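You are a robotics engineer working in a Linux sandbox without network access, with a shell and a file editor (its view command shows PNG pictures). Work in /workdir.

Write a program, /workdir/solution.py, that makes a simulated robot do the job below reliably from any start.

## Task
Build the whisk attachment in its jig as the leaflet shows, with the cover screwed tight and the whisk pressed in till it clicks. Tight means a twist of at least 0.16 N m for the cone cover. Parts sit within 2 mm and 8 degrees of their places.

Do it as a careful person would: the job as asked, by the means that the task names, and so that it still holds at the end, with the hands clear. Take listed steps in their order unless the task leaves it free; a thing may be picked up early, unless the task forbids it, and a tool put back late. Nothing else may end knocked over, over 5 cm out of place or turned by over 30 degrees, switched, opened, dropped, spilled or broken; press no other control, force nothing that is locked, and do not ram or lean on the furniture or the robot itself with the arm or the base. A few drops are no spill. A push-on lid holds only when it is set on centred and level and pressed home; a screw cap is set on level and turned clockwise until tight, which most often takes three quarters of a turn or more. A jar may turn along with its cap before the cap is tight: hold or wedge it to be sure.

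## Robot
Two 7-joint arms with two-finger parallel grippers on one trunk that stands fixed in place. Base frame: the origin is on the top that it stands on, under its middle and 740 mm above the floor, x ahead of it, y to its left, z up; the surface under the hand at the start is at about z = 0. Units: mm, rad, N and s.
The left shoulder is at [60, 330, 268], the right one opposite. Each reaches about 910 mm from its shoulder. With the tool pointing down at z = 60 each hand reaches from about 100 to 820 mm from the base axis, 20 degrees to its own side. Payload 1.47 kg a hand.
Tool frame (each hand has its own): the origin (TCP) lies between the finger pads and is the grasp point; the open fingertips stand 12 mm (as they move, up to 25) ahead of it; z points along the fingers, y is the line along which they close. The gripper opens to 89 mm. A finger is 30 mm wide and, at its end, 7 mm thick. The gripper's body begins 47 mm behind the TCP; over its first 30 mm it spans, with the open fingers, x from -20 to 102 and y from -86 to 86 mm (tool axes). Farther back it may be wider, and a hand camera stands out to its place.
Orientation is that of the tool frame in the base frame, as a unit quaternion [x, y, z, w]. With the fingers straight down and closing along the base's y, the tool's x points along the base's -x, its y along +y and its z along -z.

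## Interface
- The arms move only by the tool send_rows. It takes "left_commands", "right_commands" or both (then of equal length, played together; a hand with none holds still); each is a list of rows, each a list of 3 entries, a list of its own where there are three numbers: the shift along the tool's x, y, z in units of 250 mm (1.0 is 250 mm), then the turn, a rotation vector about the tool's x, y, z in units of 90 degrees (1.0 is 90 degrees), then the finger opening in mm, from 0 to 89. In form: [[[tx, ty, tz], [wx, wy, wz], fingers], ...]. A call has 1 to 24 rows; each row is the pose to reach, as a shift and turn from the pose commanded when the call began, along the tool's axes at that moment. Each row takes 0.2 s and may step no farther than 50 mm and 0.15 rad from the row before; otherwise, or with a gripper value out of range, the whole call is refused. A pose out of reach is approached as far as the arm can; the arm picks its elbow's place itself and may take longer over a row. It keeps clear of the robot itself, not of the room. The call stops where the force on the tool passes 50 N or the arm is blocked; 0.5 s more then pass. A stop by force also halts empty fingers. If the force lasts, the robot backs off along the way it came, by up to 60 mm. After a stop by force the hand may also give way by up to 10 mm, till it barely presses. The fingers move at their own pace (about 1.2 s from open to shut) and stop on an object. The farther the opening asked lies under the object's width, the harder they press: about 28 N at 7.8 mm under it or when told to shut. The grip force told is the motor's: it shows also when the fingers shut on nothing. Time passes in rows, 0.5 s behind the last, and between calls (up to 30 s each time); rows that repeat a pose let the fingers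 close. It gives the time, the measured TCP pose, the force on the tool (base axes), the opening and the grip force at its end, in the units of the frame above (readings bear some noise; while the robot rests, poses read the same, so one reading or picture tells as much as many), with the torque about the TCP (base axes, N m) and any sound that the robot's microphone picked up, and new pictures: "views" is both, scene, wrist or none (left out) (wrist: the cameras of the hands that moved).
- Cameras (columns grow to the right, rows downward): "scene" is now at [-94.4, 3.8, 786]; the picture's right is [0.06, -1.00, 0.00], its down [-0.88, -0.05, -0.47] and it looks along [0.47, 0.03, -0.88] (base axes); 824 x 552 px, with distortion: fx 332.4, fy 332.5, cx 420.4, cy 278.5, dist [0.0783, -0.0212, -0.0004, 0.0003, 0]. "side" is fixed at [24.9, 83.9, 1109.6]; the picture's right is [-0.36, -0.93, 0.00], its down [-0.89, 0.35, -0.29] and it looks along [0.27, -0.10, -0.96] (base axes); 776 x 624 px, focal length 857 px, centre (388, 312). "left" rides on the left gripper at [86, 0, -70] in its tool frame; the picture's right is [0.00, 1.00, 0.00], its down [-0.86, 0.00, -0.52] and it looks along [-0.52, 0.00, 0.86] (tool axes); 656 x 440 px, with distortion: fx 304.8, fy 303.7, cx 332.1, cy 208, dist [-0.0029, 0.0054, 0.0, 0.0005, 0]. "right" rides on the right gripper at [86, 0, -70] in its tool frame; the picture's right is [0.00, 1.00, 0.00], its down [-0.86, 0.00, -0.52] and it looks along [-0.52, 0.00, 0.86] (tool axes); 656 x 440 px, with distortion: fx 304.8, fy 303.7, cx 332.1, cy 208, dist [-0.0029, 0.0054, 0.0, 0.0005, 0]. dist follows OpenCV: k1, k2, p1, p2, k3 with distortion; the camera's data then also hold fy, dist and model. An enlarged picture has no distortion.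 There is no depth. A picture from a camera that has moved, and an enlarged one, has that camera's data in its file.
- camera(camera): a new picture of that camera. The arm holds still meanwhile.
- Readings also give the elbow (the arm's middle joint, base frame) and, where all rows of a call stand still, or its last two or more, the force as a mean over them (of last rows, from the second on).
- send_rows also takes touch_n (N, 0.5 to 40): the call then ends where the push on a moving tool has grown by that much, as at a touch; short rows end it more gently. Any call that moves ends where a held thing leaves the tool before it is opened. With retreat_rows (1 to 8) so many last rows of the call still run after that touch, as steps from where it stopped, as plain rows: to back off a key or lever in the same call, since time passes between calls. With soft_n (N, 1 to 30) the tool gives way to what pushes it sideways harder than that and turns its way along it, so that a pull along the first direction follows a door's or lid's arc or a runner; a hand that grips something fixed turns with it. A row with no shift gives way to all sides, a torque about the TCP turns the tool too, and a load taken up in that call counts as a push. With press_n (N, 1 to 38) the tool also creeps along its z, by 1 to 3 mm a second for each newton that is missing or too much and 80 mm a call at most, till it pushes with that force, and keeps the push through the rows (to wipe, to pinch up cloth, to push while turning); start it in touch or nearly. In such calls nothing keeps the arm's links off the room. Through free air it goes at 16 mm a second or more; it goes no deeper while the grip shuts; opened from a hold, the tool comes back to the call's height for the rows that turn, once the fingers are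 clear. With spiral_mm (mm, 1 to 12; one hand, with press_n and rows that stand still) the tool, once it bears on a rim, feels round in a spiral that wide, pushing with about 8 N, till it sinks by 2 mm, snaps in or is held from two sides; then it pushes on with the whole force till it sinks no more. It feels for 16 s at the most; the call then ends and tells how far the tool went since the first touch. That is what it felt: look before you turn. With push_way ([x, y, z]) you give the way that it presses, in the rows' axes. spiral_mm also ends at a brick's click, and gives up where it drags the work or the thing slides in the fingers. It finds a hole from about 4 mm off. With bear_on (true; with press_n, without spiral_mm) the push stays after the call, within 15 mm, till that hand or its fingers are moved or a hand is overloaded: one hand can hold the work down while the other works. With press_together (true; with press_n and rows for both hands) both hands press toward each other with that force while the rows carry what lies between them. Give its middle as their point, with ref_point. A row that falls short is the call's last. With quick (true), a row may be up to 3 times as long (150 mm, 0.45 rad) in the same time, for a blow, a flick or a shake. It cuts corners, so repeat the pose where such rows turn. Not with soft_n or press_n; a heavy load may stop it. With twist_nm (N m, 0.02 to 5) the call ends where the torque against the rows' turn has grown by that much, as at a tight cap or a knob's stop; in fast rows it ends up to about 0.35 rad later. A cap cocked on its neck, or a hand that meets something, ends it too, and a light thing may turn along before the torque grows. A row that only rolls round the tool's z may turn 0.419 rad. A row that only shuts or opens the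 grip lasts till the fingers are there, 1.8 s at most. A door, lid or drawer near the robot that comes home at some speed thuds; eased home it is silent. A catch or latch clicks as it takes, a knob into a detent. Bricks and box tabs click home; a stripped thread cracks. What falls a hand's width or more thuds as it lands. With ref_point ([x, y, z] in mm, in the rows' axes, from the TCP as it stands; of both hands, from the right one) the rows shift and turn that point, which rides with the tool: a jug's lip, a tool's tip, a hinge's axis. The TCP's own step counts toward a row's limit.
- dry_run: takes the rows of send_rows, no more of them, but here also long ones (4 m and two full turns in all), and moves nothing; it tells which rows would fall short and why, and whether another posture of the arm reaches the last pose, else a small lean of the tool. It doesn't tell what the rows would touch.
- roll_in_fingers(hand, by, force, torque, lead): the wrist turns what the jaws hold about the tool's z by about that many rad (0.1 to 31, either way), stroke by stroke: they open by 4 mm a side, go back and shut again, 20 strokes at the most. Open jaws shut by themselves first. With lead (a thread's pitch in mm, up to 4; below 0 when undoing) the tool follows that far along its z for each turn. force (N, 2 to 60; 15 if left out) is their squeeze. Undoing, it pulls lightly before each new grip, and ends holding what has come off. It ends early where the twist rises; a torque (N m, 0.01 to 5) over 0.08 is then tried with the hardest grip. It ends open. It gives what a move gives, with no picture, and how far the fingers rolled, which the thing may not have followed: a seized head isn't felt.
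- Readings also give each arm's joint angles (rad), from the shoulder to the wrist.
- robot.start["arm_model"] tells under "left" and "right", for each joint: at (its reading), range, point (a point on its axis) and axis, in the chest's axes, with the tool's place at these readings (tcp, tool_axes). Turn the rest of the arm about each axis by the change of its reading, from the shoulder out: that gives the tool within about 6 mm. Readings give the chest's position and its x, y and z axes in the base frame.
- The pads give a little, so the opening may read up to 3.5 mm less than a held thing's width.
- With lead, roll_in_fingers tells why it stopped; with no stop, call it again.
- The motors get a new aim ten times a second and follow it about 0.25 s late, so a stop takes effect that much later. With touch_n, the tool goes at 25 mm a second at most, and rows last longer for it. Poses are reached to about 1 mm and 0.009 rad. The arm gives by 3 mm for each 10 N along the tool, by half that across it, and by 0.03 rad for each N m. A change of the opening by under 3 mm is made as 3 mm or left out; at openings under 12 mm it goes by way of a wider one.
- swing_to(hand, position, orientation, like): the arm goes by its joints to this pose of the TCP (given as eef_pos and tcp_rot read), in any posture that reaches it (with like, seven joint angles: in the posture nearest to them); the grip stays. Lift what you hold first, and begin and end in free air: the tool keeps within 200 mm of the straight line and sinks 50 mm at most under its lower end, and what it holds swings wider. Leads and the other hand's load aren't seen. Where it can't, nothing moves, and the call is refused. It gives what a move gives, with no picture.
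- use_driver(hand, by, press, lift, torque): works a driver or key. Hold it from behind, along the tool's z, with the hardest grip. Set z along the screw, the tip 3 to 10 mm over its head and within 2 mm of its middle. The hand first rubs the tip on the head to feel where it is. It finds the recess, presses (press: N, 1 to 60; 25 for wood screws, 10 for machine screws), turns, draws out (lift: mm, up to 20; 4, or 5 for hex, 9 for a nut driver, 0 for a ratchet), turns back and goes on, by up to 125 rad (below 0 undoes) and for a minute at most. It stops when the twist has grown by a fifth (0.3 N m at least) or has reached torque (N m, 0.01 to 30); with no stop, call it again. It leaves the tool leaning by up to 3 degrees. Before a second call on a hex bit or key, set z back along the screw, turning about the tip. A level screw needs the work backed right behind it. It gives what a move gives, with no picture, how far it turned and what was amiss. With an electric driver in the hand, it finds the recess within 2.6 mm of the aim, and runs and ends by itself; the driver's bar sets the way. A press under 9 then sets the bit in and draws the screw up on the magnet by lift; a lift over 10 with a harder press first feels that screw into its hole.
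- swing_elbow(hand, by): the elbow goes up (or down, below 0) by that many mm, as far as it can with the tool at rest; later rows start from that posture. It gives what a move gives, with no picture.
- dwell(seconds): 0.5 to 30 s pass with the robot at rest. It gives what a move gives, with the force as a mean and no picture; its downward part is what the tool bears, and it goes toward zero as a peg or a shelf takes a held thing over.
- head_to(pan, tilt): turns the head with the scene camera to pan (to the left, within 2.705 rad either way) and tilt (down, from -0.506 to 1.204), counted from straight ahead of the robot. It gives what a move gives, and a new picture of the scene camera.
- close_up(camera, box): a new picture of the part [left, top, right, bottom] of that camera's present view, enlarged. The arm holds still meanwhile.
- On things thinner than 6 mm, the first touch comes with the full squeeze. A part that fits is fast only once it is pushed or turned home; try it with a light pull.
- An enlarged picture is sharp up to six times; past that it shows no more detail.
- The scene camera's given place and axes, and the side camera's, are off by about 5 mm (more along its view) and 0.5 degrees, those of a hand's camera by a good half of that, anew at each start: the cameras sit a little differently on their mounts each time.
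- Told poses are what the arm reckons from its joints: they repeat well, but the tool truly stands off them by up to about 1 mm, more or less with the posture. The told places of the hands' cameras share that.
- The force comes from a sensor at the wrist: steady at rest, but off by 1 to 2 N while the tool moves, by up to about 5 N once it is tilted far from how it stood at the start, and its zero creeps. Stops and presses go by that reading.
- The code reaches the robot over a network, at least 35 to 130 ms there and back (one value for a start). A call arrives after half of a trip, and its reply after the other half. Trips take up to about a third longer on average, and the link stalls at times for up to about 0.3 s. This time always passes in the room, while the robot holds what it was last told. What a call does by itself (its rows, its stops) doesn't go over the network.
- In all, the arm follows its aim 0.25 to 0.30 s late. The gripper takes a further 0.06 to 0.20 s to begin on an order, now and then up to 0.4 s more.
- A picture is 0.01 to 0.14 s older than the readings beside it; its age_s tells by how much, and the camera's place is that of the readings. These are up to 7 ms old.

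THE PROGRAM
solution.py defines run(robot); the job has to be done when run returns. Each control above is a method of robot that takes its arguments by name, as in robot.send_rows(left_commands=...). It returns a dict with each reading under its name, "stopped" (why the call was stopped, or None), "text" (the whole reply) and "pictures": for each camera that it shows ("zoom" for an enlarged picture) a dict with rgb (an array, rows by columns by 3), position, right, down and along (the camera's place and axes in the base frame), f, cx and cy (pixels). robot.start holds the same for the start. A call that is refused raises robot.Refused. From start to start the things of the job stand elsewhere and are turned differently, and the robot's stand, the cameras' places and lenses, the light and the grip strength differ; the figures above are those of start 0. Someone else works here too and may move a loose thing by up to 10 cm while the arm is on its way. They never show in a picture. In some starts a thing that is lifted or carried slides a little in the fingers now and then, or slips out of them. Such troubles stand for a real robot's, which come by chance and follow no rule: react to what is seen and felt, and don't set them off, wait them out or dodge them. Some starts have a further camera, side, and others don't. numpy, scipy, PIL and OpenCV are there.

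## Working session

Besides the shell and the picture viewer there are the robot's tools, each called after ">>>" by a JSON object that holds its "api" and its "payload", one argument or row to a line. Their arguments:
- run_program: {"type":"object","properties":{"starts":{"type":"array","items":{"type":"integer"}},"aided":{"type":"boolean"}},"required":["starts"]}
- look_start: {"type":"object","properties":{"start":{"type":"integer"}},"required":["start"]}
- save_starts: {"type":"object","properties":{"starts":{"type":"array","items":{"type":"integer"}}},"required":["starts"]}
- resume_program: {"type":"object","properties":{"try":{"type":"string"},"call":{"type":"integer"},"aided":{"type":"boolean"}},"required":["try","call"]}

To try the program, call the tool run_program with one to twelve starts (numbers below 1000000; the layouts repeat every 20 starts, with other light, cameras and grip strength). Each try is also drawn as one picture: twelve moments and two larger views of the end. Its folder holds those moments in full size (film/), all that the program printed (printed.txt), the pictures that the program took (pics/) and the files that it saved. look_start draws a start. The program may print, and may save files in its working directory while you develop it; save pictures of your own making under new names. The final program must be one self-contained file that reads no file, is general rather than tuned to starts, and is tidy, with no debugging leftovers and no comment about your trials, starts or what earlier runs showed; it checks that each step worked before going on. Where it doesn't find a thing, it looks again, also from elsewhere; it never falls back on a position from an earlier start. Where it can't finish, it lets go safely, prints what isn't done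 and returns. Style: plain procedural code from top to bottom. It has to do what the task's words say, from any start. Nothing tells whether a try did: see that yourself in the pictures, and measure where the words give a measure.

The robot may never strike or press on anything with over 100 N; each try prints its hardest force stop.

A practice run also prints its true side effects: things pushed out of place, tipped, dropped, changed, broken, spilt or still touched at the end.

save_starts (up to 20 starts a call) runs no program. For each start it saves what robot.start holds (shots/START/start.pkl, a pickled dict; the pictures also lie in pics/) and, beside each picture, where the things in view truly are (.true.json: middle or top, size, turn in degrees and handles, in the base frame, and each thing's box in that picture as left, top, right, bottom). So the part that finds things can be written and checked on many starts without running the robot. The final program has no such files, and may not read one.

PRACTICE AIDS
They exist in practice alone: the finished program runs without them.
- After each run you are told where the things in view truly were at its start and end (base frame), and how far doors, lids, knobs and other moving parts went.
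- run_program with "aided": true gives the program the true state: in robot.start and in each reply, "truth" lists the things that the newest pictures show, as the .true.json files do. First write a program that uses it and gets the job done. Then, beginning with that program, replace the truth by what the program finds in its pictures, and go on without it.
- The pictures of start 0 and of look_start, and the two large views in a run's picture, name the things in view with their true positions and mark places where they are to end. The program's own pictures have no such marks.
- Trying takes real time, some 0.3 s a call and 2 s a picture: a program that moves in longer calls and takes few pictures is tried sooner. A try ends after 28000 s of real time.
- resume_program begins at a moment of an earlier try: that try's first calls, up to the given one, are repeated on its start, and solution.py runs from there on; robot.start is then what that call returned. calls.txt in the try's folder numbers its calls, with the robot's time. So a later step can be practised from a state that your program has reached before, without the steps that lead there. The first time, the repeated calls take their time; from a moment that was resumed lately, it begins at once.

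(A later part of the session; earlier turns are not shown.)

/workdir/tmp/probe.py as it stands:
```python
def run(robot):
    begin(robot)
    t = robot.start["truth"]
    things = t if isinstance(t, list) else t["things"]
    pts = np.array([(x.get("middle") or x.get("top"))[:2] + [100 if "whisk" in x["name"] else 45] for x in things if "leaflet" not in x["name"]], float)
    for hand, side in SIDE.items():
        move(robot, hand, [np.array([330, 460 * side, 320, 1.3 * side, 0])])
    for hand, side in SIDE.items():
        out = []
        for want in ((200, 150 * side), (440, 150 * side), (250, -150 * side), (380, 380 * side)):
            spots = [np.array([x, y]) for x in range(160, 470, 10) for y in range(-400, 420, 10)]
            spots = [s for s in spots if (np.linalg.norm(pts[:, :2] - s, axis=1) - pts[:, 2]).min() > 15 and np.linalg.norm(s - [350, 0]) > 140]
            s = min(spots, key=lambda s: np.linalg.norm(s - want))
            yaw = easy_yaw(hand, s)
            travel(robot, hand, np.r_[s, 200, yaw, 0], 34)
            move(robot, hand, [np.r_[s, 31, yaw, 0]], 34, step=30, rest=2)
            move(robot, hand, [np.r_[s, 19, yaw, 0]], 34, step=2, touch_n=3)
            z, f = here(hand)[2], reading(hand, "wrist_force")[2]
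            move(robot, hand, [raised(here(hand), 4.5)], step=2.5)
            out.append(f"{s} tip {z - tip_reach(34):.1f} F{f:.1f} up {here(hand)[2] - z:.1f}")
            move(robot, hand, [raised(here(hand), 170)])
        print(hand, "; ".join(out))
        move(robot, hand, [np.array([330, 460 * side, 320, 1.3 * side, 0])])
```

```bash
cd /workdir; cat dev/src/60_steps.py | sed -n 1,420p
```

```text
# ---------------------------------------------------------------- taking things and putting them down

STEEPEST_LEAN = 1.2
FINGER_ROOM = 1.5


def held_pose(hand):
    """Where the held part is now."""
    (position, axes), (offset, rotation) = measured_frame(hand), state[hand]["held"]["pose"]
    return position + axes @ offset, axes @ rotation


def note_held(hand, name, pose):
    position, axes = measured_frame(hand)
    state[hand]["held"] = dict(name=name, pose=((pose[0] - position) @ axes, axes.T @ pose[1]),
                               width=reading(hand, "width"))
    state["last had"][name] = position


def carrying(hand, position, yaw, lean):
    """The hand's pose that brings the middle of the held part's underside to position."""
    pose = np.array([0, 0, 0, yaw, lean])
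    return np.r_[position - tool_axes(pose) @ state[hand]["held"]["pose"][0], yaw, lean]


def upright_lean(hand):
    """The lean at which the held part stands upright.  One held crosswise counts as taken from its far end."""
    axis = state[hand]["held"]["pose"][1][:, 2]
    return np.arctan2(axis[0], -axis[2]) if abs(axis[1]) < 0.3 else -QUARTER


def sideways_yaws(hand, point):
    """Yaws at which the wrist stays high while the fingers lean far over."""
    return azimuth(hand, point) + SIDE[hand] * np.radians([115, 95, 75, 135])


def whisk_yaws(hand):
    """The yaws at which this hand has room to hold the whisk upright over the jig."""
    spot = state["jig"][0]
    poses = [np.r_[spot + spin(yaw) @ [20, 0, 100], yaw, 1.45] for yaw in sideways_yaws(hand, spot)]
    return [pose[3] for pose in poses
            if arm_room(hand, pose) > 20 and clearance(hand_points(pose, 40), state["furniture"]) > 20]


def holds_on(thing):
    """The ways to have the thing between the fingers, each with its price.  A hold gives a height on the thing and
    its width there, how far that point lies from the middle of the fingertips' end (edge: along the tool's x; depth:
    behind it), the fingers' turn from closing across the thing, their lean, and how far they may stay short (play).
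    A fallen thing is best taken at the fingers' far edge, so that it can be set on its foot."""
    part, holds = PARTS[thing["name"]], []
    leans = {0: 0, -0.2: 60, -0.4: 65, 0.4: 70, -0.7: 75, 0.7: 80, 0.95: 120, STEEPEST_LEAN: 220}
    if upright(thing["pose"]):
        edges = [(lean, np.clip(-30 * lean, -13, 10), price) for lean, price in leans.items()]
        return [dict(height=part["hold"], width=part["width"], edge=edge, depth=0, turn=0, lean=lean, play=2.5,
                     price=price) for lean, edge, price in edges + [(-0.5, -9, 100), (-0.7, -9, 110)]]
    for rank, (height, width) in enumerate(part["waists"]):
        holds.append(dict(height=height, width=width, turn=0, price=40 * rank ** 2, play=min(6, width / 5),
                          edge=min(height, 11) - 15, depth=min(7, 2 + width / 5)))
    if thing["name"] == "whisk":
        holds = [dict(hold, depth=4 + hold["width"] / 5, play=hold["play"] + 2) for hold in holds]
    else:
        leans = {-0.45: 0, -0.3: 20, -0.15: 40, 0: 60, 0.4: 150, 0.8: 200}
        for turn in np.arange(1, 8) * TURN / 16 if thing["name"] in SAME_AT_BOTH_ENDS else [QUARTER]:
            width = abs(np.cos(turn)) * holds[0]["width"] + np.sin(turn) * part["height"]
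            if abs(thing["pose"][1][2, 2]) < 0.25:
                holds.append(dict(holds[0], height=part["height"] / 2, width=width, edge=-7 - 3 * np.sin(turn) ** 4,
                                  turn=turn, price=260 + 60 * abs(np.sin(2 * turn))))
    return [dict(hold, lean=lean, price=hold["price"] + price) for hold in holds for lean, price in leans.items()]


def grasp_pose(thing, hold, yaw, blocks):
    """Where the hand takes the thing, and how far it had to keep over that for the bench and what lies low on it."""
    pose, point = np.array([0, 0, 0, yaw, hold["lean"]]), along(thing["pose"], hold["height"])
    pose[:3] = point - tool_axes(pose) @ [hold["edge"], 0, tip_reach(hold["width"]) - hold["depth"]]
    points = np.vstack([hand_points(pose, hold["width"] + more) for more in (0, 14)])
    lift = max(0, lift_needed(points, blocks[blocks[:, 3] < point[2] + 1], 1) + 1.4)
    return raised(pose, lift), lift


def grasp_yaws(thing, hold):
    """A yaw at which the fingers close across the thing, and the step to the next such yaw.  A cup that is upside
    down is taken with its lugs aslant: they are then neither under the fingers nor on the bench when it is turned."""
    position, rotation = thing["pose"]
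    if askew(thing["pose"]):
        return bearing_of(-rotation[:, 2]) + hold["turn"], TURN / 2
    if thing["name"] == "cup" and lying(thing["pose"]):
        return bearing_of(rotation[:, 0]) + TURN / 8, QUARTER
    return azimuth(nearer_hand(position), position), TURN / 20


def grasp_choices(thing):
    """The ways to take the thing, the best first."""
    middle, blocks, choices = middle_of(thing["name"], thing["pose"]), obstacles(but=thing), []
    blocks = blocks[gaps(middle[None], blocks)[0] < 290]
    for hand, hold in itertools.product(SIDE, holds_on(thing)):
        toll = np.linalg.norm(middle[:2] - SHOULDER[hand]) / 10 + hold["price"]
        toll += 150 * (thing["name"] == "whisk" and not whisk_yaws(hand))
        for yaw in wrist_yaws(hand, middle, *grasp_yaws(thing, hold)):
            pose, lift = grasp_pose(thing, hold, yaw, blocks)
            room, axis = arm_room(hand, pose), pointing(thing["name"], thing["pose"], -spin(yaw)[:, 0])[1][:, 2]
            backwards = lying(thing["pose"]) and spin(yaw)[:, 0] @ axis > 0.5
            if room < -8 or lift > hold["play"] or ruled_out(hand, pose):
                continue
            cost = (toll + 200 * backwards + max(0, 40 - room) + 8 * max(0, 10 - room)
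                    + 4 * abs(yaw - easy_yaw(hand, state["jig"][0])))
            for opening, more in ((hold["width"] + 14, 0), (hold["width"] + 7, 10)):
                gap = min(clearance(hand_points(pose, wide), blocks) for wide in (opening, hold["width"]))
                more += 4 * max(0, 10 - gap) + 500 * (gap < FINGER_ROOM) + 60 * max(0, -gap)
                choices.append(dict(cost=cost + more, gap=gap, hand=hand, pose=pose, opening=opening, hold=hold))
    return sorted(choices, key=lambda choice: choice["cost"])


def first_to_take(thing):
    """The thing itself or, where others lie on the jig or leave the fingers no room, the one to put aside first."""
    others = [(other, discs(other["name"], other["pose"])) for other in state["loose"] if other is not thing]
    jig, own, chain = np.array([[*state["jig"][0][:2], 58, 0]]), discs(thing["name"], thing["pose"]), []
    thing = next((other for other, blocks in others
                  if apart(blocks, jig) < 0 or other["name"] == "whisk" and apart(blocks, own) < 15), thing)
    while thing and len(chain) < 3:
        choices, own = grasp_choices(thing), discs(thing["name"], thing["pose"])
        chain.append((choices[0]["gap"] if choices else -99, thing))
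        others = [(other, blocks) for other, blocks in others if other is not thing]
        if choices:
            points = hand_points(choices[0]["pose"], choices[0]["opening"])
            thing = next((other for other, blocks in others if clearance(points, blocks) < FINGER_ROOM), None)
        else:
            thing = next((other for other, blocks in others if apart(blocks, own) < 30), None)
    return max(chain, key=first)[1]


def best_grasp(robot, thing):
    """The best way to take the thing that the robot says it can reach, if there is one."""
    refusals = sum(len(state[hand]["out of reach"]) for hand in SIDE)
    for choice in grasp_choices(thing):
        if sum(len(state[hand]["out of reach"]) for hand in SIDE) > refusals + 25:
            break
        park(robot, OTHER[choice["hand"]])
        if in_reach(robot, choice["hand"], choice["pose"], choice["opening"]):
            return choice
    return None


def choose_grasp(robot, thing):
    """How to take the thing.  Where no way seems open, it is first measured from where an arm has room."""
    spot = middle_of(thing["name"], thing["pose"])
    choice, hand = best_grasp(robot, thing), nearer_hand(spot)
    if choice is None:
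        poses = [lifted_clear(hand, np.r_[(spot + spin(yaw) @ [back, 0, 0])[:2], 150, yaw, 0], OPEN, 30)
                 for back in (50, -50, -140) for yaw in wrist_yaws(hand, spot, 0, TURN / 12)]
        park(robot, OTHER[hand])
        travel(robot, hand, max(poses, key=lambda pose: min(arm_room(hand, pose), 25) - pose[2] / 10), OPEN, rest=3)
        inspect(robot, hand, thing)
        choice = best_grasp(robot, thing)
    if choice is None:
        state["looked in vain"].append((thing["name"], spot))
        raise Trouble(f"no hand reaches the {thing['name']}")
    return choice["hand"], choice["pose"], choice["opening"], choice["hold"], choice["gap"]


def part_view(robot, hand, name, pose, margin):
    """A picture from the hand of the place where a part should be, with the fitted parts that may hide it."""
    part = PARTS[name]
    span = min(part["height"], 90)
    view = hand_view(robot, hand, along(pose, span / 2), part["radius"] + 0.3 * span + margin)
    view["solids"] = [(thing["name"], thing["pose"]) for thing in state["fitted"] if thing["pose"] is not pose
                      and np.linalg.norm(thing["pose"][0][:2] - pose[0][:2]) < 80]
    return view


def inspect(robot, hand, thing):
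    """Measures the loose thing from close by, standing or not."""
    name, spot = thing["name"], middle_of(thing["name"], thing["pose"])
    view = part_view(robot, hand, name, thing["pose"], 14)
    if name == "whisk":
        merit, pose = search_whisk(view, spot, bearing_of(thing["pose"][1][:, 2]), obstacles(but=thing))
        pose, _ = fit(view, name, pose, rise=1, lean=0.01)
    else:
        floor = spot[2] - middle_of(name, resting(name, 0 * spot, 0, QUARTER - tilt(thing["pose"][1])))[2]
        merit, pose = search_closely(view, name, [np.r_[spot[:2], floor * (floor > 3)]], 14, thing)
        if merit < 0.8:
            known, _ = locate(view, name, thing["pose"], 10, rise=1, lean=0.05)
            merit, pose = max((merit, pose), (merit_of(view, name, known), known), key=first)
    if merit < 0.5:
        state["looked in vain"].append((name, spot))
        state["last had"].setdefault(name, spot)
        raise Trouble(f"the {name} isn't where it was seen")
    thing["pose"] = pointing(name, pose, thing["pose"][1][:, 2])


def grip(robot, hand, name, found, height, width):
    """Shuts the fingers on the part, which they draw into their middle."""
    opening = width - PARTS[name]["squeeze"] if "squeeze" in PARTS[name] else SHUT
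    send(robot, hand, still(opening))
    if opening and reading(hand, "grasp_force") < 1:
        send(robot, hand, still(opening + 5))
        send(robot, hand, still(opening - 0.7))
    if not width - 4 < reading(hand, "width") < width + 8:
        let_go(robot, hand)
        raise Trouble(f"the fingers didn't shut on the {name}")
    position, axes = measured_frame(hand)
    drawn = found[0] + axes[:, 1] * ((position - along(found, height)) @ axes[:, 1])
    note_held(hand, name, pointing(name, (drawn, found[1]), axes[:, 0]))


def let_go(robot, hand):
    """Opens the fingers a little and lifts them off."""
    state[hand]["held"] = None
    send(robot, hand, still(min(reading(hand, "width") + 4.5, OPEN)))
    move(robot, hand, [raised(here(hand), 8)], step=8)
    send(robot, hand, still(min(reading(hand, "width") + 5, OPEN), 1))


def take(robot, wanted):
    """Takes the loose thing, or else what is in its way, after a look from close by.  Gives the hand and the name."""
    for _ in range(4):
        thing = first_to_take(wanted)
        name, (hand, pose, opening, hold, gap) = thing["name"], choose_grasp(robot, thing)
        top, before = discs(name, thing["pose"])[:, 3].max(), thing["pose"][1][:, 2]
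        hover = raised(pose, top + 24 - hand_points(pose, opening)[:, 2].min())
        travel(robot, hand, lifted_clear(hand, hover, opening, 10), opening)
        inspect(robot, hand, thing)
        (yaw, period), blocks = grasp_yaws(thing, hold), obstacles(but=thing)
        turn = wrap(yaw - pose[3], period)
        pose, lift = grasp_pose(thing, hold, pose[3] + turn, blocks)
        if (thing["pose"][1][:, 2] @ before > 0.93 and abs(turn) < 0.4 and lift < hold["play"] + 1
                and clearance(hand_points(pose, opening), blocks) > min(0, gap - 2)):
            break
    else:
        raise Trouble(f"the fingers have no room at the {name}")
    near = raised(pose, min(top, pose[2] + 10) + 5 - hand_points(pose, opening)[:, 2].min())
    near = lifted_clear(hand, near, opening, 3)
    if not move(robot, hand, [np.r_[pose[:2], here(hand)[2] - 8, pose[3:]], near], step=20):
        move(robot, hand, [pose], step=5, touch_n=4)
    if here(hand)[2] > pose[2] + 2.5:
        state[hand]["out of reach"].append(pose)
        raise Trouble(f"the fingers didn't get down to the {name}")
    grip(robot, hand, name, thing["pose"], hold["height"], hold["width"])
    state.update(loose=[other for other in state["loose"] if other is not thing], untouched=False)
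    return hand, name


def check_held(robot, hand):
    """Measures how the part sits in the fingers, where it may have slid or tipped."""
    name, guess = state[hand]["held"]["name"], held_pose(hand)
    part, across = PARTS[name], measured_frame(hand)[1][:, 1]
    view = dict(part_view(robot, hand, name, guess, 7), solids=[])
    squeeze = ("squeeze" in part) * (1 - (reading(hand, "width") + 0.35) / part["width"])
    squash = np.eye(3) - squeeze * np.outer(across, across)
    rise, tries = {"seal": 0.01, "whisk": 0.6}.get(name, 2), []
    for tip in (0, -0.2, 0.2, -0.45, 0.45):
        position, rotation = nudged(guess, np.r_[0, 0, 0, tip * across], min(part["height"] / 2, 26))
        pose, share = locate(view, name, (position, squash @ rotation), 8 if tries else 4, rise, 0.03)
        tries.append((share, pose))
        if share > (0.55 if name == "whisk" else 0.68):
            break
    share, (position, rotation) = max(tries, key=first)
    if share < 0.45:
        raise Trouble(f"the {name} isn't to be seen in the fingers")
    u, _, v = np.linalg.svd(np.linalg.inv(squash) @ rotation)
    note_held(hand, name, (position, u @ v))
    if name == "whisk":
        offset, rotation = state[hand]["held"]["pose"]
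        level = Rotation.align_vectors([rotation[:, 2] * [1, 0, 1]], [rotation[:, 2]])[0].as_matrix()
        state[hand]["held"]["pose"] = (offset * [1, 0, 1], level @ rotation)


def free_place(robot, hand):
    """The hand's pose for setting the held part down near by, clear of all else and as upright as can be.
    The whisk stays lying; what was taken from its far end is turned round."""
    held, blocks, jig = state[hand]["held"], obstacles(), state["jig"][0]
    width, lean = reading(hand, "width"), upright_lean(hand)
    backwards = -2.2 < lean < -0.8
    if held["name"] == "whisk":
        lean -= np.sign(lean) * (QUARTER - 0.125)
    else:
        lean = 0 if backwards else min(lean + TURN * (lean < -0.8), STEEPEST_LEAN)
    wanted = SHOULDER[OTHER[hand]] if held["name"] == "whisk" and not whisk_yaws(hand) else here(hand)[:2]
    spots = [np.array([x, y, 0.0]) for x in range(160, 580, 25) for y in range(-475, 500, 25)]
    spots.sort(key=lambda spot: np.linalg.norm(spot[:2] - wanted) + 0.5 * np.linalg.norm(spot - jig)
               - 2 * gaps(spot[None], tall_furniture()).min(initial=170))
    for margin, room in ((40, 75), (22, 40)):
        for spot in spots:
            for yaw in sideways_yaws(hand, spot)[1:3] + SIDE[hand] * np.pi * backwards:
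                pose = carrying(hand, spot, yaw, lean)
                rotation = tool_axes(pose) @ held["pose"][1]
                own = discs(held["name"], (spot, rotation))
                columns, rows = np.clip(map_cells(own), 0, [1399, 839]).T
                if (state["plain"][rows, columns] - own[:, 2]).min() < 8 or apart(own, blocks) < margin:
                    continue
                pose = raised(pose, -hand_points(pose, width, held)[:, 2].min())
                if (min(arm_room(hand, pose), arm_room(hand, np.r_[spot[:2], 40, yaw, 0])) > room
                        and trunk_room(hand_points(pose, width, held)) > margin
                        and clearance(hand_points(pose, width + 10), blocks) > margin / 2
                        and in_reach(robot, hand, pose, state[hand]["opening"])):
                    return pose
    raise Trouble(f"there is no room to put the {held['name']} down")


def put_down(robot, hand):
    """Sets the held part down on a free piece of the bench."""
    name = state[hand]["held"]["name"]
    move(robot, hand, [lifted_clear(hand, here(hand), reading(hand, "width"), 6)], step=6)
    goal = free_place(robot, hand)
    travel(robot, hand, raised(goal, 14))
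    fingertips = hand_points(goal, reading(hand, "width"))[:, 2].min()
    move(robot, hand, [raised(goal, -3 - fingertips)], step=2.5, touch_n=3)
    pose = held_pose(hand)
    spot, turn = middle_of(name, pose), bearing_of(pose[1][:, 2])
    let_go(robot, hand)
    if name == "whisk":
        pose = lying_whisk(spot, turn, 0, obstacles())
    else:
        pose = resting(name, spot * [1, 1, 0], turn, QUARTER if pose[1][2, 2] > 0.6 else 0)
    state["loose"].append(dict(name=name, pose=pose))


# ---------------------------------------------------------------- fitting the parts

THREAD_LEAD = 3.0
SEAL_RIM = 9.3
TIGHT = 0.23


def note_fitted(name, pose):
    state["fitted"].append(dict(name=name, pose=pose))
    state["last had"].pop(name, None)


def last_fitted(name):
    return [thing for thing in state["fitted"] if thing["name"] == name][-1]


def mates(name):
    """The fitted parts that a part's place is told from."""
    names = {"cup": [], "bush": ["cup"], "sun pinion": ["bush"], "carrier": ["bush"],
             "planet": ["sun pinion", "carrier"], "ring gear": ["planet"], "spindle": ["planet"]}.get(name, ["spindle"])
    return [thing for thing in state["fitted"] if thing["name"] in names]


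def follow_planets(view, planets):
    """Turns the planets' noted places round the sun pinion to where the picture shows the first of them."""
    hub, (position, rotation) = last_fitted("sun pinion")["pose"][0], planets[0]["pose"]
    found, _ = max((locate(view, "planet", (hub + spin(turn) @ (position - hub), rotation), 2.5)
                    for turn in np.radians(np.r_[-60:61:10])), key=lambda result: result[1])
    turn = spin(bearing_of(found[0] - hub) - bearing_of(position - hub))
    for thing in planets:
        thing["pose"] = (hub + turn @ (thing["pose"][0] - hub), thing["pose"][1])


def measure_mates(robot, hand):
    """Measures anew, in one picture, what the held part is to go on."""
    held = state[hand]["held"]
    things, jig = mates(held["name"]), state[hand]["jig"]
    if not things:
        view = dict(hand_view(robot, hand, jig[0], 70), solids=[(held["name"], held_pose(hand))])
        pose, share = locate(view, "jig", jig, 2)
        state[hand]["jig"] = pose if share > 0.5 else jig
        return
    top = along(things[0]["pose"], PARTS[things[0]["name"]]["height"] * 0.7)
    view = hand_view(robot, hand, np.r_[jig[0][:2], top[2]], 34)
    if things[0]["name"] == "planet" and locate(view, "planet", things[0]["pose"], 2.5)[1] < 0.6:
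        follow_planets(view, things)
    for thing in things:
        view["solids"] = [(other["name"], other["pose"]) for other in state["fitted"] if other is not thing]
        view["solids"].append((held["name"], held_pose(hand)))
        guess = (np.r_[thing["pose"][0][:2], PARTS[thing["name"]]["seat"]], spin(heading(thing["pose"][1])))
        pose, share = locate(view, thing["name"], guess, 3, rise=1.5)
        if share > 0.35:
            thing["pose"] = pose


def mean_angle(angles, folds):
    return np.angle(np.exp(1j * folds * np.array(angles)).sum()) / folds


def place_of(hand, name):
    """Where the part goes: the middle of its underside, and the heading it needs (None, if any will do)."""
    jig, seat = state[hand]["jig"], PARTS[name]["seat"]
    if name == "cup":
        return np.r_[jig[0][:2], seat], heading(jig[1]) + QUARTER
    poses = [thing["pose"] for thing in mates(name)]
    if name == "planet":
        sun, carrier = poses
        taken = [thing["pose"][0][:2] for thing in state["fitted"] if thing["name"] == "planet"]
        pins = [(carrier[0] + carrier[1] @ spot)[:2] for spot in PIN_SPOTS]
        pin = min((pin for pin in pins if all(np.linalg.norm(pin - spot) > 8 for spot in taken)),
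                  key=lambda pin: abs(wrap(bearing_of(pin - carrier[0][:2]) - heading(jig[1]) - 1)))
        return np.r_[pin, seat], 2 * bearing_of(pin - sun[0][:2]) - heading(sun[1]) + TURN / 24
    middle = np.mean([along(pose, PARTS[thing["name"]]["height"]) for pose, thing in zip(poses, mates(name))], 0)
    angles = [bearing_of(pose[0] - middle) for pose in poses]
    turn = None
    if name == "ring gear":
        turn = mean_angle([angle + (heading(pose[1]) - angle) / 3 for angle, pose in zip(angles, poses)], 36)
    if name == "spindle":
        turn = mean_angle(angles, 3)
    return np.r_[middle[:2], seat], turn


def fitting_yaw(hand, name, spot, turn, near):
    """The hand's yaw for fitting the held part, as near as can be to the given one."""
    if turn is None:
        return near
    now = heading(tool_axes([0, 0, 0, 0, upright_lean(hand)]) @ state[hand]["held"]["pose"][1])
    yaws = wrist_yaws(hand, spot, turn - now, TURN / PARTS[name]["folds"])
    if name == "planet":
        slant = np.abs(wrap(yaws - bearing_of(spot - last_fitted("carrier")["pose"][0]), TURN / 2))
        yaws = yaws[np.abs(slant - np.radians(50)) <= np.radians(15.1)]
    return yaws[np.abs(yaws - near).argmin()]


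def line_up(robot, hand, turned):
    """Brings the held part beside its place, measures both, and takes it over the place.  The hand stands so much
    turned from its easiest yaw.  Gives its pose with the part seated."""
    name, width = state[hand]["held"]["name"], reading(hand, "width")
    spot, turn = place_of(hand, name)
    yaw = fitting_yaw(hand, name, spot, turn, easy_yaw(hand, spot) + SIDE[hand] * turned)
    back = spin(yaw) @ [max(35, PARTS[name]["radius"] + 16), 0, 0]
    look = carrying(hand, np.r_[spot[:2], stack_top() + 12] + back, yaw, 0)
```

```bash
cd /workdir; sed -n 420,645p dev/src/60_steps.py; cat dev/src/70_job.py
```

```text
    look = carrying(hand, np.r_[spot[:2], stack_top() + 12] + back, yaw, 0)
    travel(robot, hand, lifted_clear(hand, look, width, 6))
    check_held(robot, hand)
    if abs(upright_lean(hand)) > 0.2:
        raise Trouble(f"the {name} has tipped in the fingers")
    measure_mates(robot, hand)
    spot, turn = place_of(hand, name)
    lean = upright_lean(hand) if abs(upright_lean(hand)) > 0.06 else 0
    seated = carrying(hand, spot, fitting_yaw(hand, name, spot, turn, yaw), lean)
    over = raised(seated, stack_top() + 4 - spot[2])
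    stopped = move(robot, hand, [np.r_[over[:2], here(hand)[2], over[3:]], over], step=20, rest=2)
    if stopped:
        raise Trouble(stopped)
    return seated


def lower(robot, hand, seated):
    """Lowers the held part into its place, feeling for the way in where it catches.  Says whether it went in."""
    part = PARTS[state[hand]["held"]["name"]]
    goal = raised(seated, part.get("release", part["seat"] - 1.5) - part["seat"])
    depth = seated[2] + part.get("release", part.get("thread", part["seat"])) - part["seat"] + 1.8
    depth += 4 * ("squeeze" in part)
    move(robot, hand, [goal], step=3, touch_n=7)
    if here(hand)[2] > depth:
        send(robot, hand, still(state[hand]["opening"], 4), press_n=8, spiral_mm=2)
    if here(hand)[2] > depth:
        move(robot, hand, [np.r_[here(hand)[:2], goal[2:]]], step=3, touch_n=7)
    return here(hand)[2] <= depth


def look_at_fitted(robot, hand, name, pose):
    """Looks with the empty hand, from a second side if need be, for the part at this pose on the jig.
    Gives where it is (None, if it isn't there) and whether that is its place."""
    top, seen = max(stack_top(), pose[0][2] + PARTS[name]["height"]), None
    nearest = here(hand)[3] if np.linalg.norm(here(hand)[:2] - pose[0][:2]) < 60 else easy_yaw(hand, pose[0])
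    for yaw in (nearest, nearest + np.sign(easy_yaw(hand, pose[0]) + SIDE[hand] - nearest)):
        look = np.r_[pose[0][:2], top + 40, yaw, 0] + np.r_[spin(yaw) @ [38, 0, 0], 0, 0]
        if np.linalg.norm(here(hand)[:2] - pose[0][:2]) < 60:
            move(robot, hand, [raised(here(hand), look[2] - here(hand)[2]), look], step=25, rest=2)
        else:
            travel(robot, hand, look, OPEN)
        view = part_view(robot, hand, name, pose, 6)
        for rise in (0, 5):
            found, share = locate(view, name, (pose[0] + rise * UP, pose[1]), 3, rise=3, lean=0.03)
            if share > 0.5 and abs(found[0][2] - pose[0][2] - 0.6) < 2 and tilt(found[1]) < 0.11:
                return found, True
            if share > 0.6:
                seen = found
        if seen is None and name != "cup":
            merit, found = search_closely(view, name, [pose[0]], 10)
            seen = found if merit > 0.6 and tilt(found[1]) < 1.15 else None
    return seen, False


def stroke_seal(robot, hand, pose):
    """Strokes the high side of a seal that is cocked on the spindle's tip down and outward with the shut fingers."""
    slope = UP - pose[1][:, 2] * pose[1][2, 2]
    crest = along(pose, PARTS["seal"]["height"]) + SEAL_RIM * slope / np.linalg.norm(slope)
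    level = along(last_fitted("spindle")["pose"], PARTS["spindle"]["height"] + 0.7)
    level = level + SEAL_RIM * spin(bearing_of(slope))[:, 0]
    start, end = (np.r_[point + tip_reach(SHUT) * UP, here(hand)[3], 0] for point in (crest, level))
    start[2] = max(start[2], end[2])
    move(robot, hand, [raised(start, 8)], SHUT, rest=5)
    move(robot, hand, [raised(start, 1), end], step=1.5, touch_n=10)
    move(robot, hand, [raised(here(hand), 8)], step=8)
    send(robot, hand, still(30))


def settle(robot, hand, name, pose):
    """Looks at a part that should be at this pose on the jig, and levels it if it is the seal and cocked.
    Gives where it is (None, if it isn't there) and whether that is its place."""
    found, sits = look_at_fitted(robot, hand, name, pose)
    for _ in range(3):
        if name == "seal" and found and not sits and tilt(found[1]) > 0.05:
            stroke_seal(robot, hand, found)
            found, sits = look_at_fitted(robot, hand, name, pose)
    return found, sits


def fit_part(robot, hand):
    """Fits the held part and checks that it sits; where it doesn't, it is taken up and tried from another side."""
    name = state[hand]["held"]["name"]
    part = PARTS[name]
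    for turned in (0, 0.7, -0.6, 1.4):
        seated = line_up(robot, hand, turned)
        if lower(robot, hand, seated):
            released, (position, rotation) = here(hand), held_pose(hand)
            height = position[2] if name == "cover" else part["seat"]
            let_go(robot, hand)
            found, sits = settle(robot, hand, name, (np.r_[position[:2], height], spin(heading(rotation))))
            if sits:
                note_fitted(name, found)
                return
            if found is None:
                raise Trouble(f"the {name} isn't in its place")
            again = released + np.r_[middle_of(name, found) - middle_of(name, (position, rotation)), 0, 0]
            if askew(found):
                yaws = wrist_yaws(hand, position, bearing_of(found[1][:, 2]), TURN / 2)
                again[3] = yaws[np.abs(yaws - again[3]).argmin()]
            move(robot, hand, [np.r_[again[:2], here(hand)[2], again[3:]]], part["width"] + 7, step=20, rest=2)
            move(robot, hand, [again], step=4, touch_n=3)
            grip(robot, hand, name, found, part["hold"], part["width"])
        move(robot, hand, [lifted_clear(hand, here(hand), reading(hand, "width"), 6)], step=5)
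    raise Trouble(f"the {name} doesn't go in")


def look_in_place(robot, name):
    """Looks whether a part that isn't on the bench has got into its place, or is caught over it.  Says whether so."""
    hand = nearer_hand(state["jig"][0])
    spot, turn = place_of(hand, name)
    park(robot, OTHER[hand])
    found, sits = settle(robot, hand, name, (np.r_[spot[:2], PARTS[name].get("thread", spot[2])], spin(turn or 0)))
    if sits:
        note_fitted(name, found)
    elif found:
        state["loose"].append(dict(name=name, pose=found))
    return bool(found)


def twist_on(robot, hand, zero):
    """Turns the held cover on in small steps while the twist is rising.  Says whether it got tight."""
    for _ in range(5):
        roll(robot, hand, 0.08, 0.04, SHUT, press_n=5)
        if reading(hand, "wrist_torque")[2] - zero >= TIGHT:
            return True
    return False


def screw_cover(robot):
    """Turns the cover clockwise, stroke by stroke, until it is tight, and looks whether it is down."""
    hand = min(SIDE, key=lambda hand: np.linalg.norm(here(hand)[:2] - state["jig"][0][:2]))
    cover, part = last_fitted("cover"), PARTS["cover"]
    spot, opening, tight = cover["pose"][0], part["width"] + 9, False
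    start = azimuth(hand, spot) + np.radians(168 * SIDE[hand] + 145)
    park(robot, OTHER[hand])
    for strokes in range(8):
        height = max(part["seat"], part["thread"] - THREAD_LEAD * state["turned"] / TURN)
        pose = np.r_[spot[:2], height + part["hold"] + tip_reach(part["width"]), start, 0]
        if strokes:
            move(robot, hand, [np.r_[pose[:3], here(hand)[3], 0]], opening)
            roll(robot, hand, here(hand)[3] - start, 0.41, opening)
        else:
            travel(robot, hand, raised(pose, 50), opening)
        if move(robot, hand, [pose], step=5, touch_n=4, rest=1) and here(hand)[2] > pose[2] + 2:
            raise Trouble("the fingers met something on the way to the cover")
        zero = reading(hand, "wrist_torque")[2]
        send(robot, hand, still(SHUT))
        angle, rate = (5.0, 0.4) if state["turned"] < 6 else (3.5, 0.15)
        stopped = roll(robot, hand, angle, rate, SHUT, press_n=5, twist_nm=0.15)
        tight = (stopped or reading(hand, "wrist_torque")[2] - zero > 0.1) and twist_on(robot, hand, zero)
        state["turned"] += start - here(hand)[3]
        send(robot, hand, still(opening))
        if tight:
            break
    found, sits = look_at_fitted(robot, hand, "cover", (np.r_[spot[:2], part["seat"]], np.eye(3)))
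    if not (tight and sits):
        raise Trouble("the cover isn't screwed down tight")
    cover["pose"], state["tight"] = found, True


def press(robot, hand, force):
    """Pushes straight down with that force.  Says whether a click was heard."""
    way = (-UP @ measured_frame(hand)[1]).tolist()
    send(robot, hand, still(state[hand]["opening"], 6), press_n=force, push_way=way)
    return any(sound in str(state["readings"].get("heard")) for sound in ("snap", "click"))


def insert_whisk(robot, hand):
    """Stands the held whisk in the spindle and presses on it until it clicks, or slides in the fingers."""
    spot = place_of(hand, "whisk")[0]
    for yaw in whisk_yaws(hand):
        beside = np.r_[spot[:2], stack_top() + 10] + spin(yaw) @ [45, 55 * SIDE[hand], 0]
        look = carrying(hand, beside, yaw, upright_lean(hand))
        if in_reach(robot, hand, look, SHUT):
            break
    else:
        raise Trouble("the hand can't hold the whisk over the spindle")
    for _ in range(3):
        travel(robot, hand, look)
        check_held(robot, hand)
        if not 1.1 < upright_lean(hand) < 1.7:
            raise Trouble("the whisk has tipped in the fingers")
        measure_mates(robot, hand)
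        seated = carrying(hand, place_of(hand, "whisk")[0], yaw, upright_lean(hand))
        move(robot, hand, [raised(seated, 22), raised(seated, 15)], step=20, rest=2)
        move(robot, hand, [raised(seated, -4)], step=2, touch_n=3)
        if here(hand)[2] > seated[2] + 5:
            way = (-UP @ measured_frame(hand)[1]).tolist()
            send(robot, hand, still(SHUT, 4), press_n=8, spiral_mm=3, push_way=way)
            move(robot, hand, [np.r_[here(hand)[:2], seated[2] - 4, seated[3:]]], step=2, touch_n=3)
        if here(hand)[2] < seated[2] + 5:
            break
        move(robot, hand, [raised(here(hand), 12)], step=4)
    else:
        raise Trouble("the whisk doesn't go in")
    touching, (position, rotation) = here(hand), held_pose(hand)
    for force in (14, 20, 23, 26, 30):
        state["clicked"] = press(robot, hand, force)
        if state["clicked"] or here(hand)[2] < touching[2] - 4:
            break
    pose = (np.r_[position[:2], PARTS["whisk"]["seat"]], spin(heading(rotation)))
    state["fitted"].append(dict(name="whisk", pose=pose))
    state[hand]["held"] = None
    move(robot, hand, [np.r_[touching[:2], here(hand)[2] + 1, touching[3:]]], 40, rest=3)
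    move(robot, hand, [here(hand) - np.r_[75 * tool_axes(here(hand))[:, 2], 0, 0]], step=15, rest=2)
    found, share = locate(part_view(robot, hand, "whisk", pose, 4), "whisk", pose, 3, rise=3, lean=0.03)
    if share < 0.5 or abs(found[0][2] - pose[0][2]) > 4 or tilt(found[1]) > 0.12:
        state["fitted"].pop()
        state["clicked"] = False
        raise Trouble("the whisk doesn't stand in the spindle")
    last_fitted("whisk")["pose"] = found


def press_whisk_from_above(robot):
    """Takes the top of the whisk's balloon between the fingertips and presses on it until it clicks."""
    hand = min(SIDE, key=lambda hand: np.linalg.norm(here(hand)[:2] - state["jig"][0][:2]))
    spot = place_of(hand, "whisk")[0]
    top = np.r_[spot + UP * (PARTS["whisk"]["height"] + tip_reach(16)), easy_yaw(hand, spot), 0]
    park(robot, OTHER[hand])
    travel(robot, hand, raised(top, 15), 16)
    move(robot, hand, [raised(top, -12)], step=2, touch_n=3)
    state["clicked"] = any(press(robot, hand, force) for force in (14, 22, 28, 34))
    move(robot, hand, [here(hand)], 36, rest=2)
    move(robot, hand, [raised(top, 25)], step=8)
    if not state["clicked"]:
        raise Trouble("the whisk didn't click")


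# ---------------------------------------------------------------- the job

MOST_TROUBLES = 14


def begin(robot):
    state.clear()
    state.update({"readings": robot.start, "jig": None, "pan": 0.0, "furniture": np.zeros((0, 4)), "loose": [],
                  "fitted": [], "looked in vain": [], "surveyed": False, "whisk moved": False, "turned": 0.0,
                  "untouched": False, "last had": {}, "tight": False, "clicked": False})
    for hand in SIDE:
        picture = robot.start["pictures"][hand]
        state[hand] = dict(yaw=0.0, opening=OPEN, mount=np.zeros(6), jig=None, held=None,
                           size=np.array(picture["rgb"].shape[1::-1], float),
                           lens=dict(focal=np.full(2, picture["f"]), centre=np.array([picture["cx"], picture["cy"]])))
        state[hand]["out of reach"] = []


def found_again(robot, name):
    """Looks for a part that got lost while it was handled: in its place, on the jig and where it was lost.
    Says whether there is such a part and it was found."""
    if name == "whisk" or name not in missing_parts() or name not in state["last had"]:
        return False
    return look_in_place(robot, name) or any(look_closely(robot, name, centre)
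                                             for centre in (state["jig"][0], state["last had"][name]))


def seek(robot, name):
    """Looks for a part that the head's camera didn't show: all round, and under the whisk."""
    may_hide = loose_ones("whisk") and not state["whisk moved"]
    if (name in state["last had"] or not may_hide) and look_around(robot, name):
        return
    if not may_hide:
        state["looked in vain"] = []
        raise Trouble(f"the {name} is nowhere to be seen")
    hand, taken = take(robot, loose_ones("whisk")[0])
    put_down(robot, hand)
    state["whisk moved"] = taken == "whisk"


def next_part(robot, name):
    """Fits the next part, or sets down anew what is in its way or wasn't taken as fitting needs."""
    thing = min(loose_ones(name), key=lambda thing: np.linalg.norm(thing["pose"][0] - state["jig"][0]))
    hand, taken = take(robot, thing)
    lean = upright_lean(hand)
    if taken == name != "whisk" and abs(lean) < 0.12:
        fit_part(robot, hand)
    elif taken == name == "whisk" and 1.3 < lean < 1.65 and reading(hand, "width") < 20 and whisk_yaws(hand):
        insert_whisk(robot, hand)
    else:
        put_down(robot, hand)


def next_step(robot):
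    for hand in SIDE:
        if state[hand]["held"]:
            put_down(robot, hand)
    wanted = ORDER[len(state["fitted"]):][:1]
    if not state["surveyed"] or (wanted and not loose_ones(wanted[0]) and not state["untouched"]):
        survey(robot)
    if len(state["fitted"]) > ORDER.index("cover") and not state["tight"]:
        screw_cover(robot)
    elif not wanted:
        press_whisk_from_above(robot)
    elif found_again(robot, wanted[0]):
        print(f"The {wanted[0]} is found again.")
    elif loose_ones(wanted[0]):
        next_part(robot, wanted[0])
    else:
        seek(robot, wanted[0])


def finish(robot):
    """Lets go of what a hand still holds, takes both hands clear and says what isn't done."""
    for hand in SIDE:
        try:
            if state[hand]["held"]:
                put_down(robot, hand)
        except (Trouble, robot.Refused):
            move(robot, hand, [raised(here(hand), -here(hand)[2])], step=8, touch_n=3)
            let_go(robot, hand)
        try:
            park(robot, hand)
        except (Trouble, robot.Refused) as trouble:
            print(f"The {hand} hand isn't parked: {trouble}")
    undone = ([f"fit the {name}" for name in ORDER[len(state["fitted"]):]]
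              + ["screw the cover tight"] * (not state["tight"]) + ["click the whisk in"] * (not state["clicked"]))
    print("Not done: " + ", ".join(undone) if undone else "Done: the cover is tight and the whisk has clicked in.")


def work(robot):
    troubles = 0
    for _ in range(60):
        if state["clicked"] or troubles == MOST_TROUBLES:
            break
        try:
            next_step(robot)
        except (Trouble, robot.Refused) as trouble:
            print(f"Looking again: {trouble}")
            troubles += 1
            state["surveyed"] = False
    finish(robot)


def run(robot):
    begin(robot)
    work(robot)
```

```bash
cd /workdir; sed -i 's/(x.get("middle") or x.get("top"))\[:2\]/list(x["centre"])[:2]/' tmp/probe.py; cat dev/src/*.py tmp/probe.py > solution.py; cat dev/src/30_motion.py; sed -n 1,110p dev/src/10_models.py | grep -n "HANDLING" -A25 | head -5; grep -n "HANDLING" -A22 dev/src/10_models.py | head -70
```

```text
# ---------------------------------------------------------------- moving

SIDE = {"left": 1, "right": -1}
OTHER = {"left": "right", "right": "left"}
SHOULDER = {hand: np.array([60.0, 330.0 * side]) for hand, side in SIDE.items()}
WRIST_BACK = 247.0
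CAMERA_SPOT = np.array([86.0, 0.0, -70.0])
OPEN, SHUT = 89.0, 0.0

# What the program knows: the last readings; for each hand its commanded pose and opening, its camera's error,
# the jig as it sees it and what it holds; the loose things on the bench; the parts fitted so far.
state = {}


class Trouble(Exception):
    """A step went wrong and may be tried again."""


def tool_axes(pose):
    c, s = np.cos(pose[4]), np.sin(pose[4])
    return spin(pose[3]) @ np.array([[-c, 0, -s], [0, 1, 0], [s, 0, -c]])


def tip_reach(opening):
    """How far the fingertips stand ahead of the TCP."""
    return np.sqrt(55 ** 2 - (opening / 2 - 9) ** 2) - 29.8


def reading(hand, name):
    return np.array(state["readings"][f"{hand}_{name}"], float)


def measured_frame(hand):
    return reading(hand, "eef_pos"), Rotation.from_quat(reading(hand, "tcp_rot")).as_matrix()


def here(hand):
    """The hand's measured pose, its yaw counted on past whole turns."""
    position, axes = measured_frame(hand)
    yaw = state[hand]["yaw"] + wrap(np.arctan2(-axes[0, 1], axes[1, 1]) - state[hand]["yaw"])
    return np.r_[position, yaw, np.arctan2(axes[2, 0], -axes[2, 2])]


def rows_for(hand, poses, opening):
    (position, axes), rows, last = measured_frame(hand), [], np.zeros(3)
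    for pose in poses:
        turn = Rotation.from_matrix(axes.T @ tool_axes(pose)).as_rotvec()
        last = turn * (1 - TURN / np.linalg.norm(turn)) if np.linalg.norm(turn - last) > np.pi else turn
        rows.append([((pose[:3] - position) @ axes / 250).tolist(), (last / QUARTER).tolist(), float(opening)])
    return rows


def send(robot, hand, rows, **options):
    """Plays the rows and gives why they were stopped, if they were.  Watches over what the hand holds."""
    before = reading(hand, "eef_pos")
    state["readings"] = robot.send_rows(**{f"{hand}_commands": rows}, **options)
    state[hand].update(opening=rows[-1][2], yaw=here(hand)[3])
    stopped, held, width = state["readings"]["stopped"], state[hand]["held"], reading(hand, "width")
    squeezing = rows[-1][2] > 0 and reading(hand, "grasp_force") > 1
    if held and ("left the tool" in (stopped or "") and not squeezing or width < 1.5):
        way = reading(hand, "eef_pos") - before
        state["last had"][held["name"]] = before + way * max(0.5, 1 - 60 / (np.linalg.norm(way) + 1))
        state[hand]["held"] = None
        raise Trouble(f"the {held['name']} slipped out of the fingers")
    if held and width < held["width"] - 4:
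        held.update(width=width, pose=(held["pose"][0] - 15 * UP @ measured_frame(hand)[1], held["pose"][1]))
        raise Trouble(f"the {held['name']} slid in the fingers")
    return stopped


def path(start, goals, step):
    poses = []
    for goal in goals:
        change = np.array(goal, float) - start
        count = int(np.ceil(max(np.linalg.norm(change[:3]) / step, np.hypot(change[3], change[4]) / 0.135, 1)))
        poses += [start + change * (k + 1) / count for k in range(count)]
        start = poses[-1]
    return poses


def move(robot, hand, goals, opening=None, step=42.0, rest=0, **options):
    """Goes through the goals in straight lines and rests for some rows.  Gives why it was stopped, if it was."""
    opening = state[hand]["opening"] if opening is None else opening
    poses = path(here(hand), goals, step)
    poses += poses[-1:] * rest
    for done in range(0, len(poses), 22):
        stopped = send(robot, hand, rows_for(hand, poses[done:done + 22], opening), **options)
        if stopped:
            return stopped
    return None


def roll(robot, hand, angle, rate, opening, **options):
    """Turns the hand clockwise about its own axis, rate rad a row.  Gives why it was stopped, if it was."""
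    count = int(np.ceil(abs(angle) / rate))
    state[hand]["yaw"] = here(hand)[3] - angle / 2
    turns = np.linspace(0, angle / QUARTER, count + 1)[1:]
    return send(robot, hand, [[[0, 0, 0], [0, 0, turn], float(opening)] for turn in turns.tolist()], **options)


def raised(pose, by):
    return pose + [0, 0, by, 0, 0]


def still(opening, count=2):
    return [[[0, 0, 0], [0, 0, 0], float(opening)]] * count


def azimuth(hand, point):
    return bearing_of(point[:2] - SHOULDER[hand])


def easy_yaw(hand, point):
    return azimuth(hand, point) + SIDE[hand] * np.radians(75)


def nearer_hand(point):
    return "left" if point[1] > 0 else "right"


def wrist_yaws(hand, point, yaw, period):
    """The yaws, equal to yaw but for whole periods, that the wrist allows over the point."""
    middle = azimuth(hand, point) + SIDE[hand] * np.radians(168)
    yaws = middle + wrap(yaw - middle, period) + period * np.arange(-40, 41)
    return yaws[np.abs(yaws - middle) <= np.radians(158)]


def hand_view(robot, hand, point, half):
    """An enlarged picture from the hand's camera of the space half mm round the point."""
    arm = state[hand]
    pose = here(hand)
    axes = tool_axes(pose)
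    eye = pose[:3] + axes @ CAMERA_SPOT
    nominal = dict(eye=eye, axes=axes @ [[0, -0.855, -0.518], [1, 0, 0], [0, -0.518, 0.855]], **arm["lens"])
    nominal = remounted(nominal, arm["mount"])
    size = arm["size"] * np.clip(2 * half * pixels_per_mm(nominal, point) / arm["size"][1], 1 / 5.5, 1)
    corner = np.clip(project(nominal, point) - size / 2, 0, arm["size"] - size)
    picture = robot.close_up(camera=hand, box=np.r_[corner, corner + size].tolist())["pictures"]["zoom"]
    view = remounted(make_view(picture, eye), arm["mount"])
    gap, tip = reading(hand, "width") / 2, tip_reach(reading(hand, "width"))
    view["fingers"] = []
    for side in (-1, 1):
        corners = np.array([(x, side * y, z) for x in (-16, 16)
                            for y, z in ((gap, tip + 1), (gap + 9, tip + 1), (gap, -30), (gap + 25, -30))])
        hull = cv2.convexHull(project(view, pose[:3] + corners @ axes.T).astype(np.float32))
        view["fingers"].append((hull, pose[:3] + side * gap * axes[:, 1], side * axes[:, 1]))
    return view
117:HANDLING = {
118-    "cup": dict(width=52.5, hold=15.2, waists=[(7, 60)], seat=8),
119-    "bush": dict(width=20, hold=4.6, waists=[(4.5, 20)], seat=23.7, release=28.2),
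120-    "sun pinion": dict(width=15, hold=20, waists=[(22, 15), (10, 15)], seat=17.7),
121-    "carrier": dict(width=36.7, hold=3.2, waists=[(4, 36.7)], seat=28.6, release=30.5),
122-    "planet": dict(width=14, hold=5.5, waists=[(5, 15)], seat=36.3, release=42.5),
123-    "ring gear": dict(width=46.7, hold=8, waists=[(9, 46.7)], seat=28.6),
124-    "spindle": dict(width=12, hold=22, waists=[(28, 12)], seat=46.6),
125-    "spacer": dict(width=18, hold=2, waists=[(4, 18)], seat=54.2),
126-    "bearing": dict(width=22, hold=2, waists=[(4, 22)], seat=62.2),
127-    "cover": dict(width=58.5, hold=11, waists=[(12, 58.5)], seat=23.6, thread=30),
128-    "seal": dict(width=21, squeeze=2.2, hold=2, waists=[(4, 21)], seat=75.9, release=82.5),
129-    "whisk": dict(width=14, waists=[(26, 14), (36, 14), (122, 43)], seat=76),
130-}
131-
132:PARTS = {name: dict(shape, **LOOKS[name], **HANDLING[name], radius=max(shape["bulk"])[0], height=shape["bulk"][-1][1])
133-         for name, shape in SHAPES.items()}
134-
135-ORDER = ["cup", "bush", "sun pinion", "carrier", "planet", "planet", "planet", "ring gear", "spindle", "spacer",
136-         "bearing", "cover", "seal", "whisk"]
137-SMALL_GEARS = ["sun pinion", "planet"]
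138-SAME_AT_BOTH_ENDS = ["bush", "planet", "ring gear", "spacer", "bearing", "seal"]
139-
140-
141-def first(pair):
142-    return pair[0]
143-
144-
145-def spin(angle):
146-    c, s = np.cos(angle), np.sin(angle)
147-    return np.array([[c, -s, 0], [s, c, 0], [0, 0, 1]])
148-
149-
150-def heading(rotation):
151-    return np.arctan2(rotation[1, 0] - rotation[0, 1], rotation[0, 0] + rotation[1, 1])
152-
153-
154-def tilt(rotation):
```

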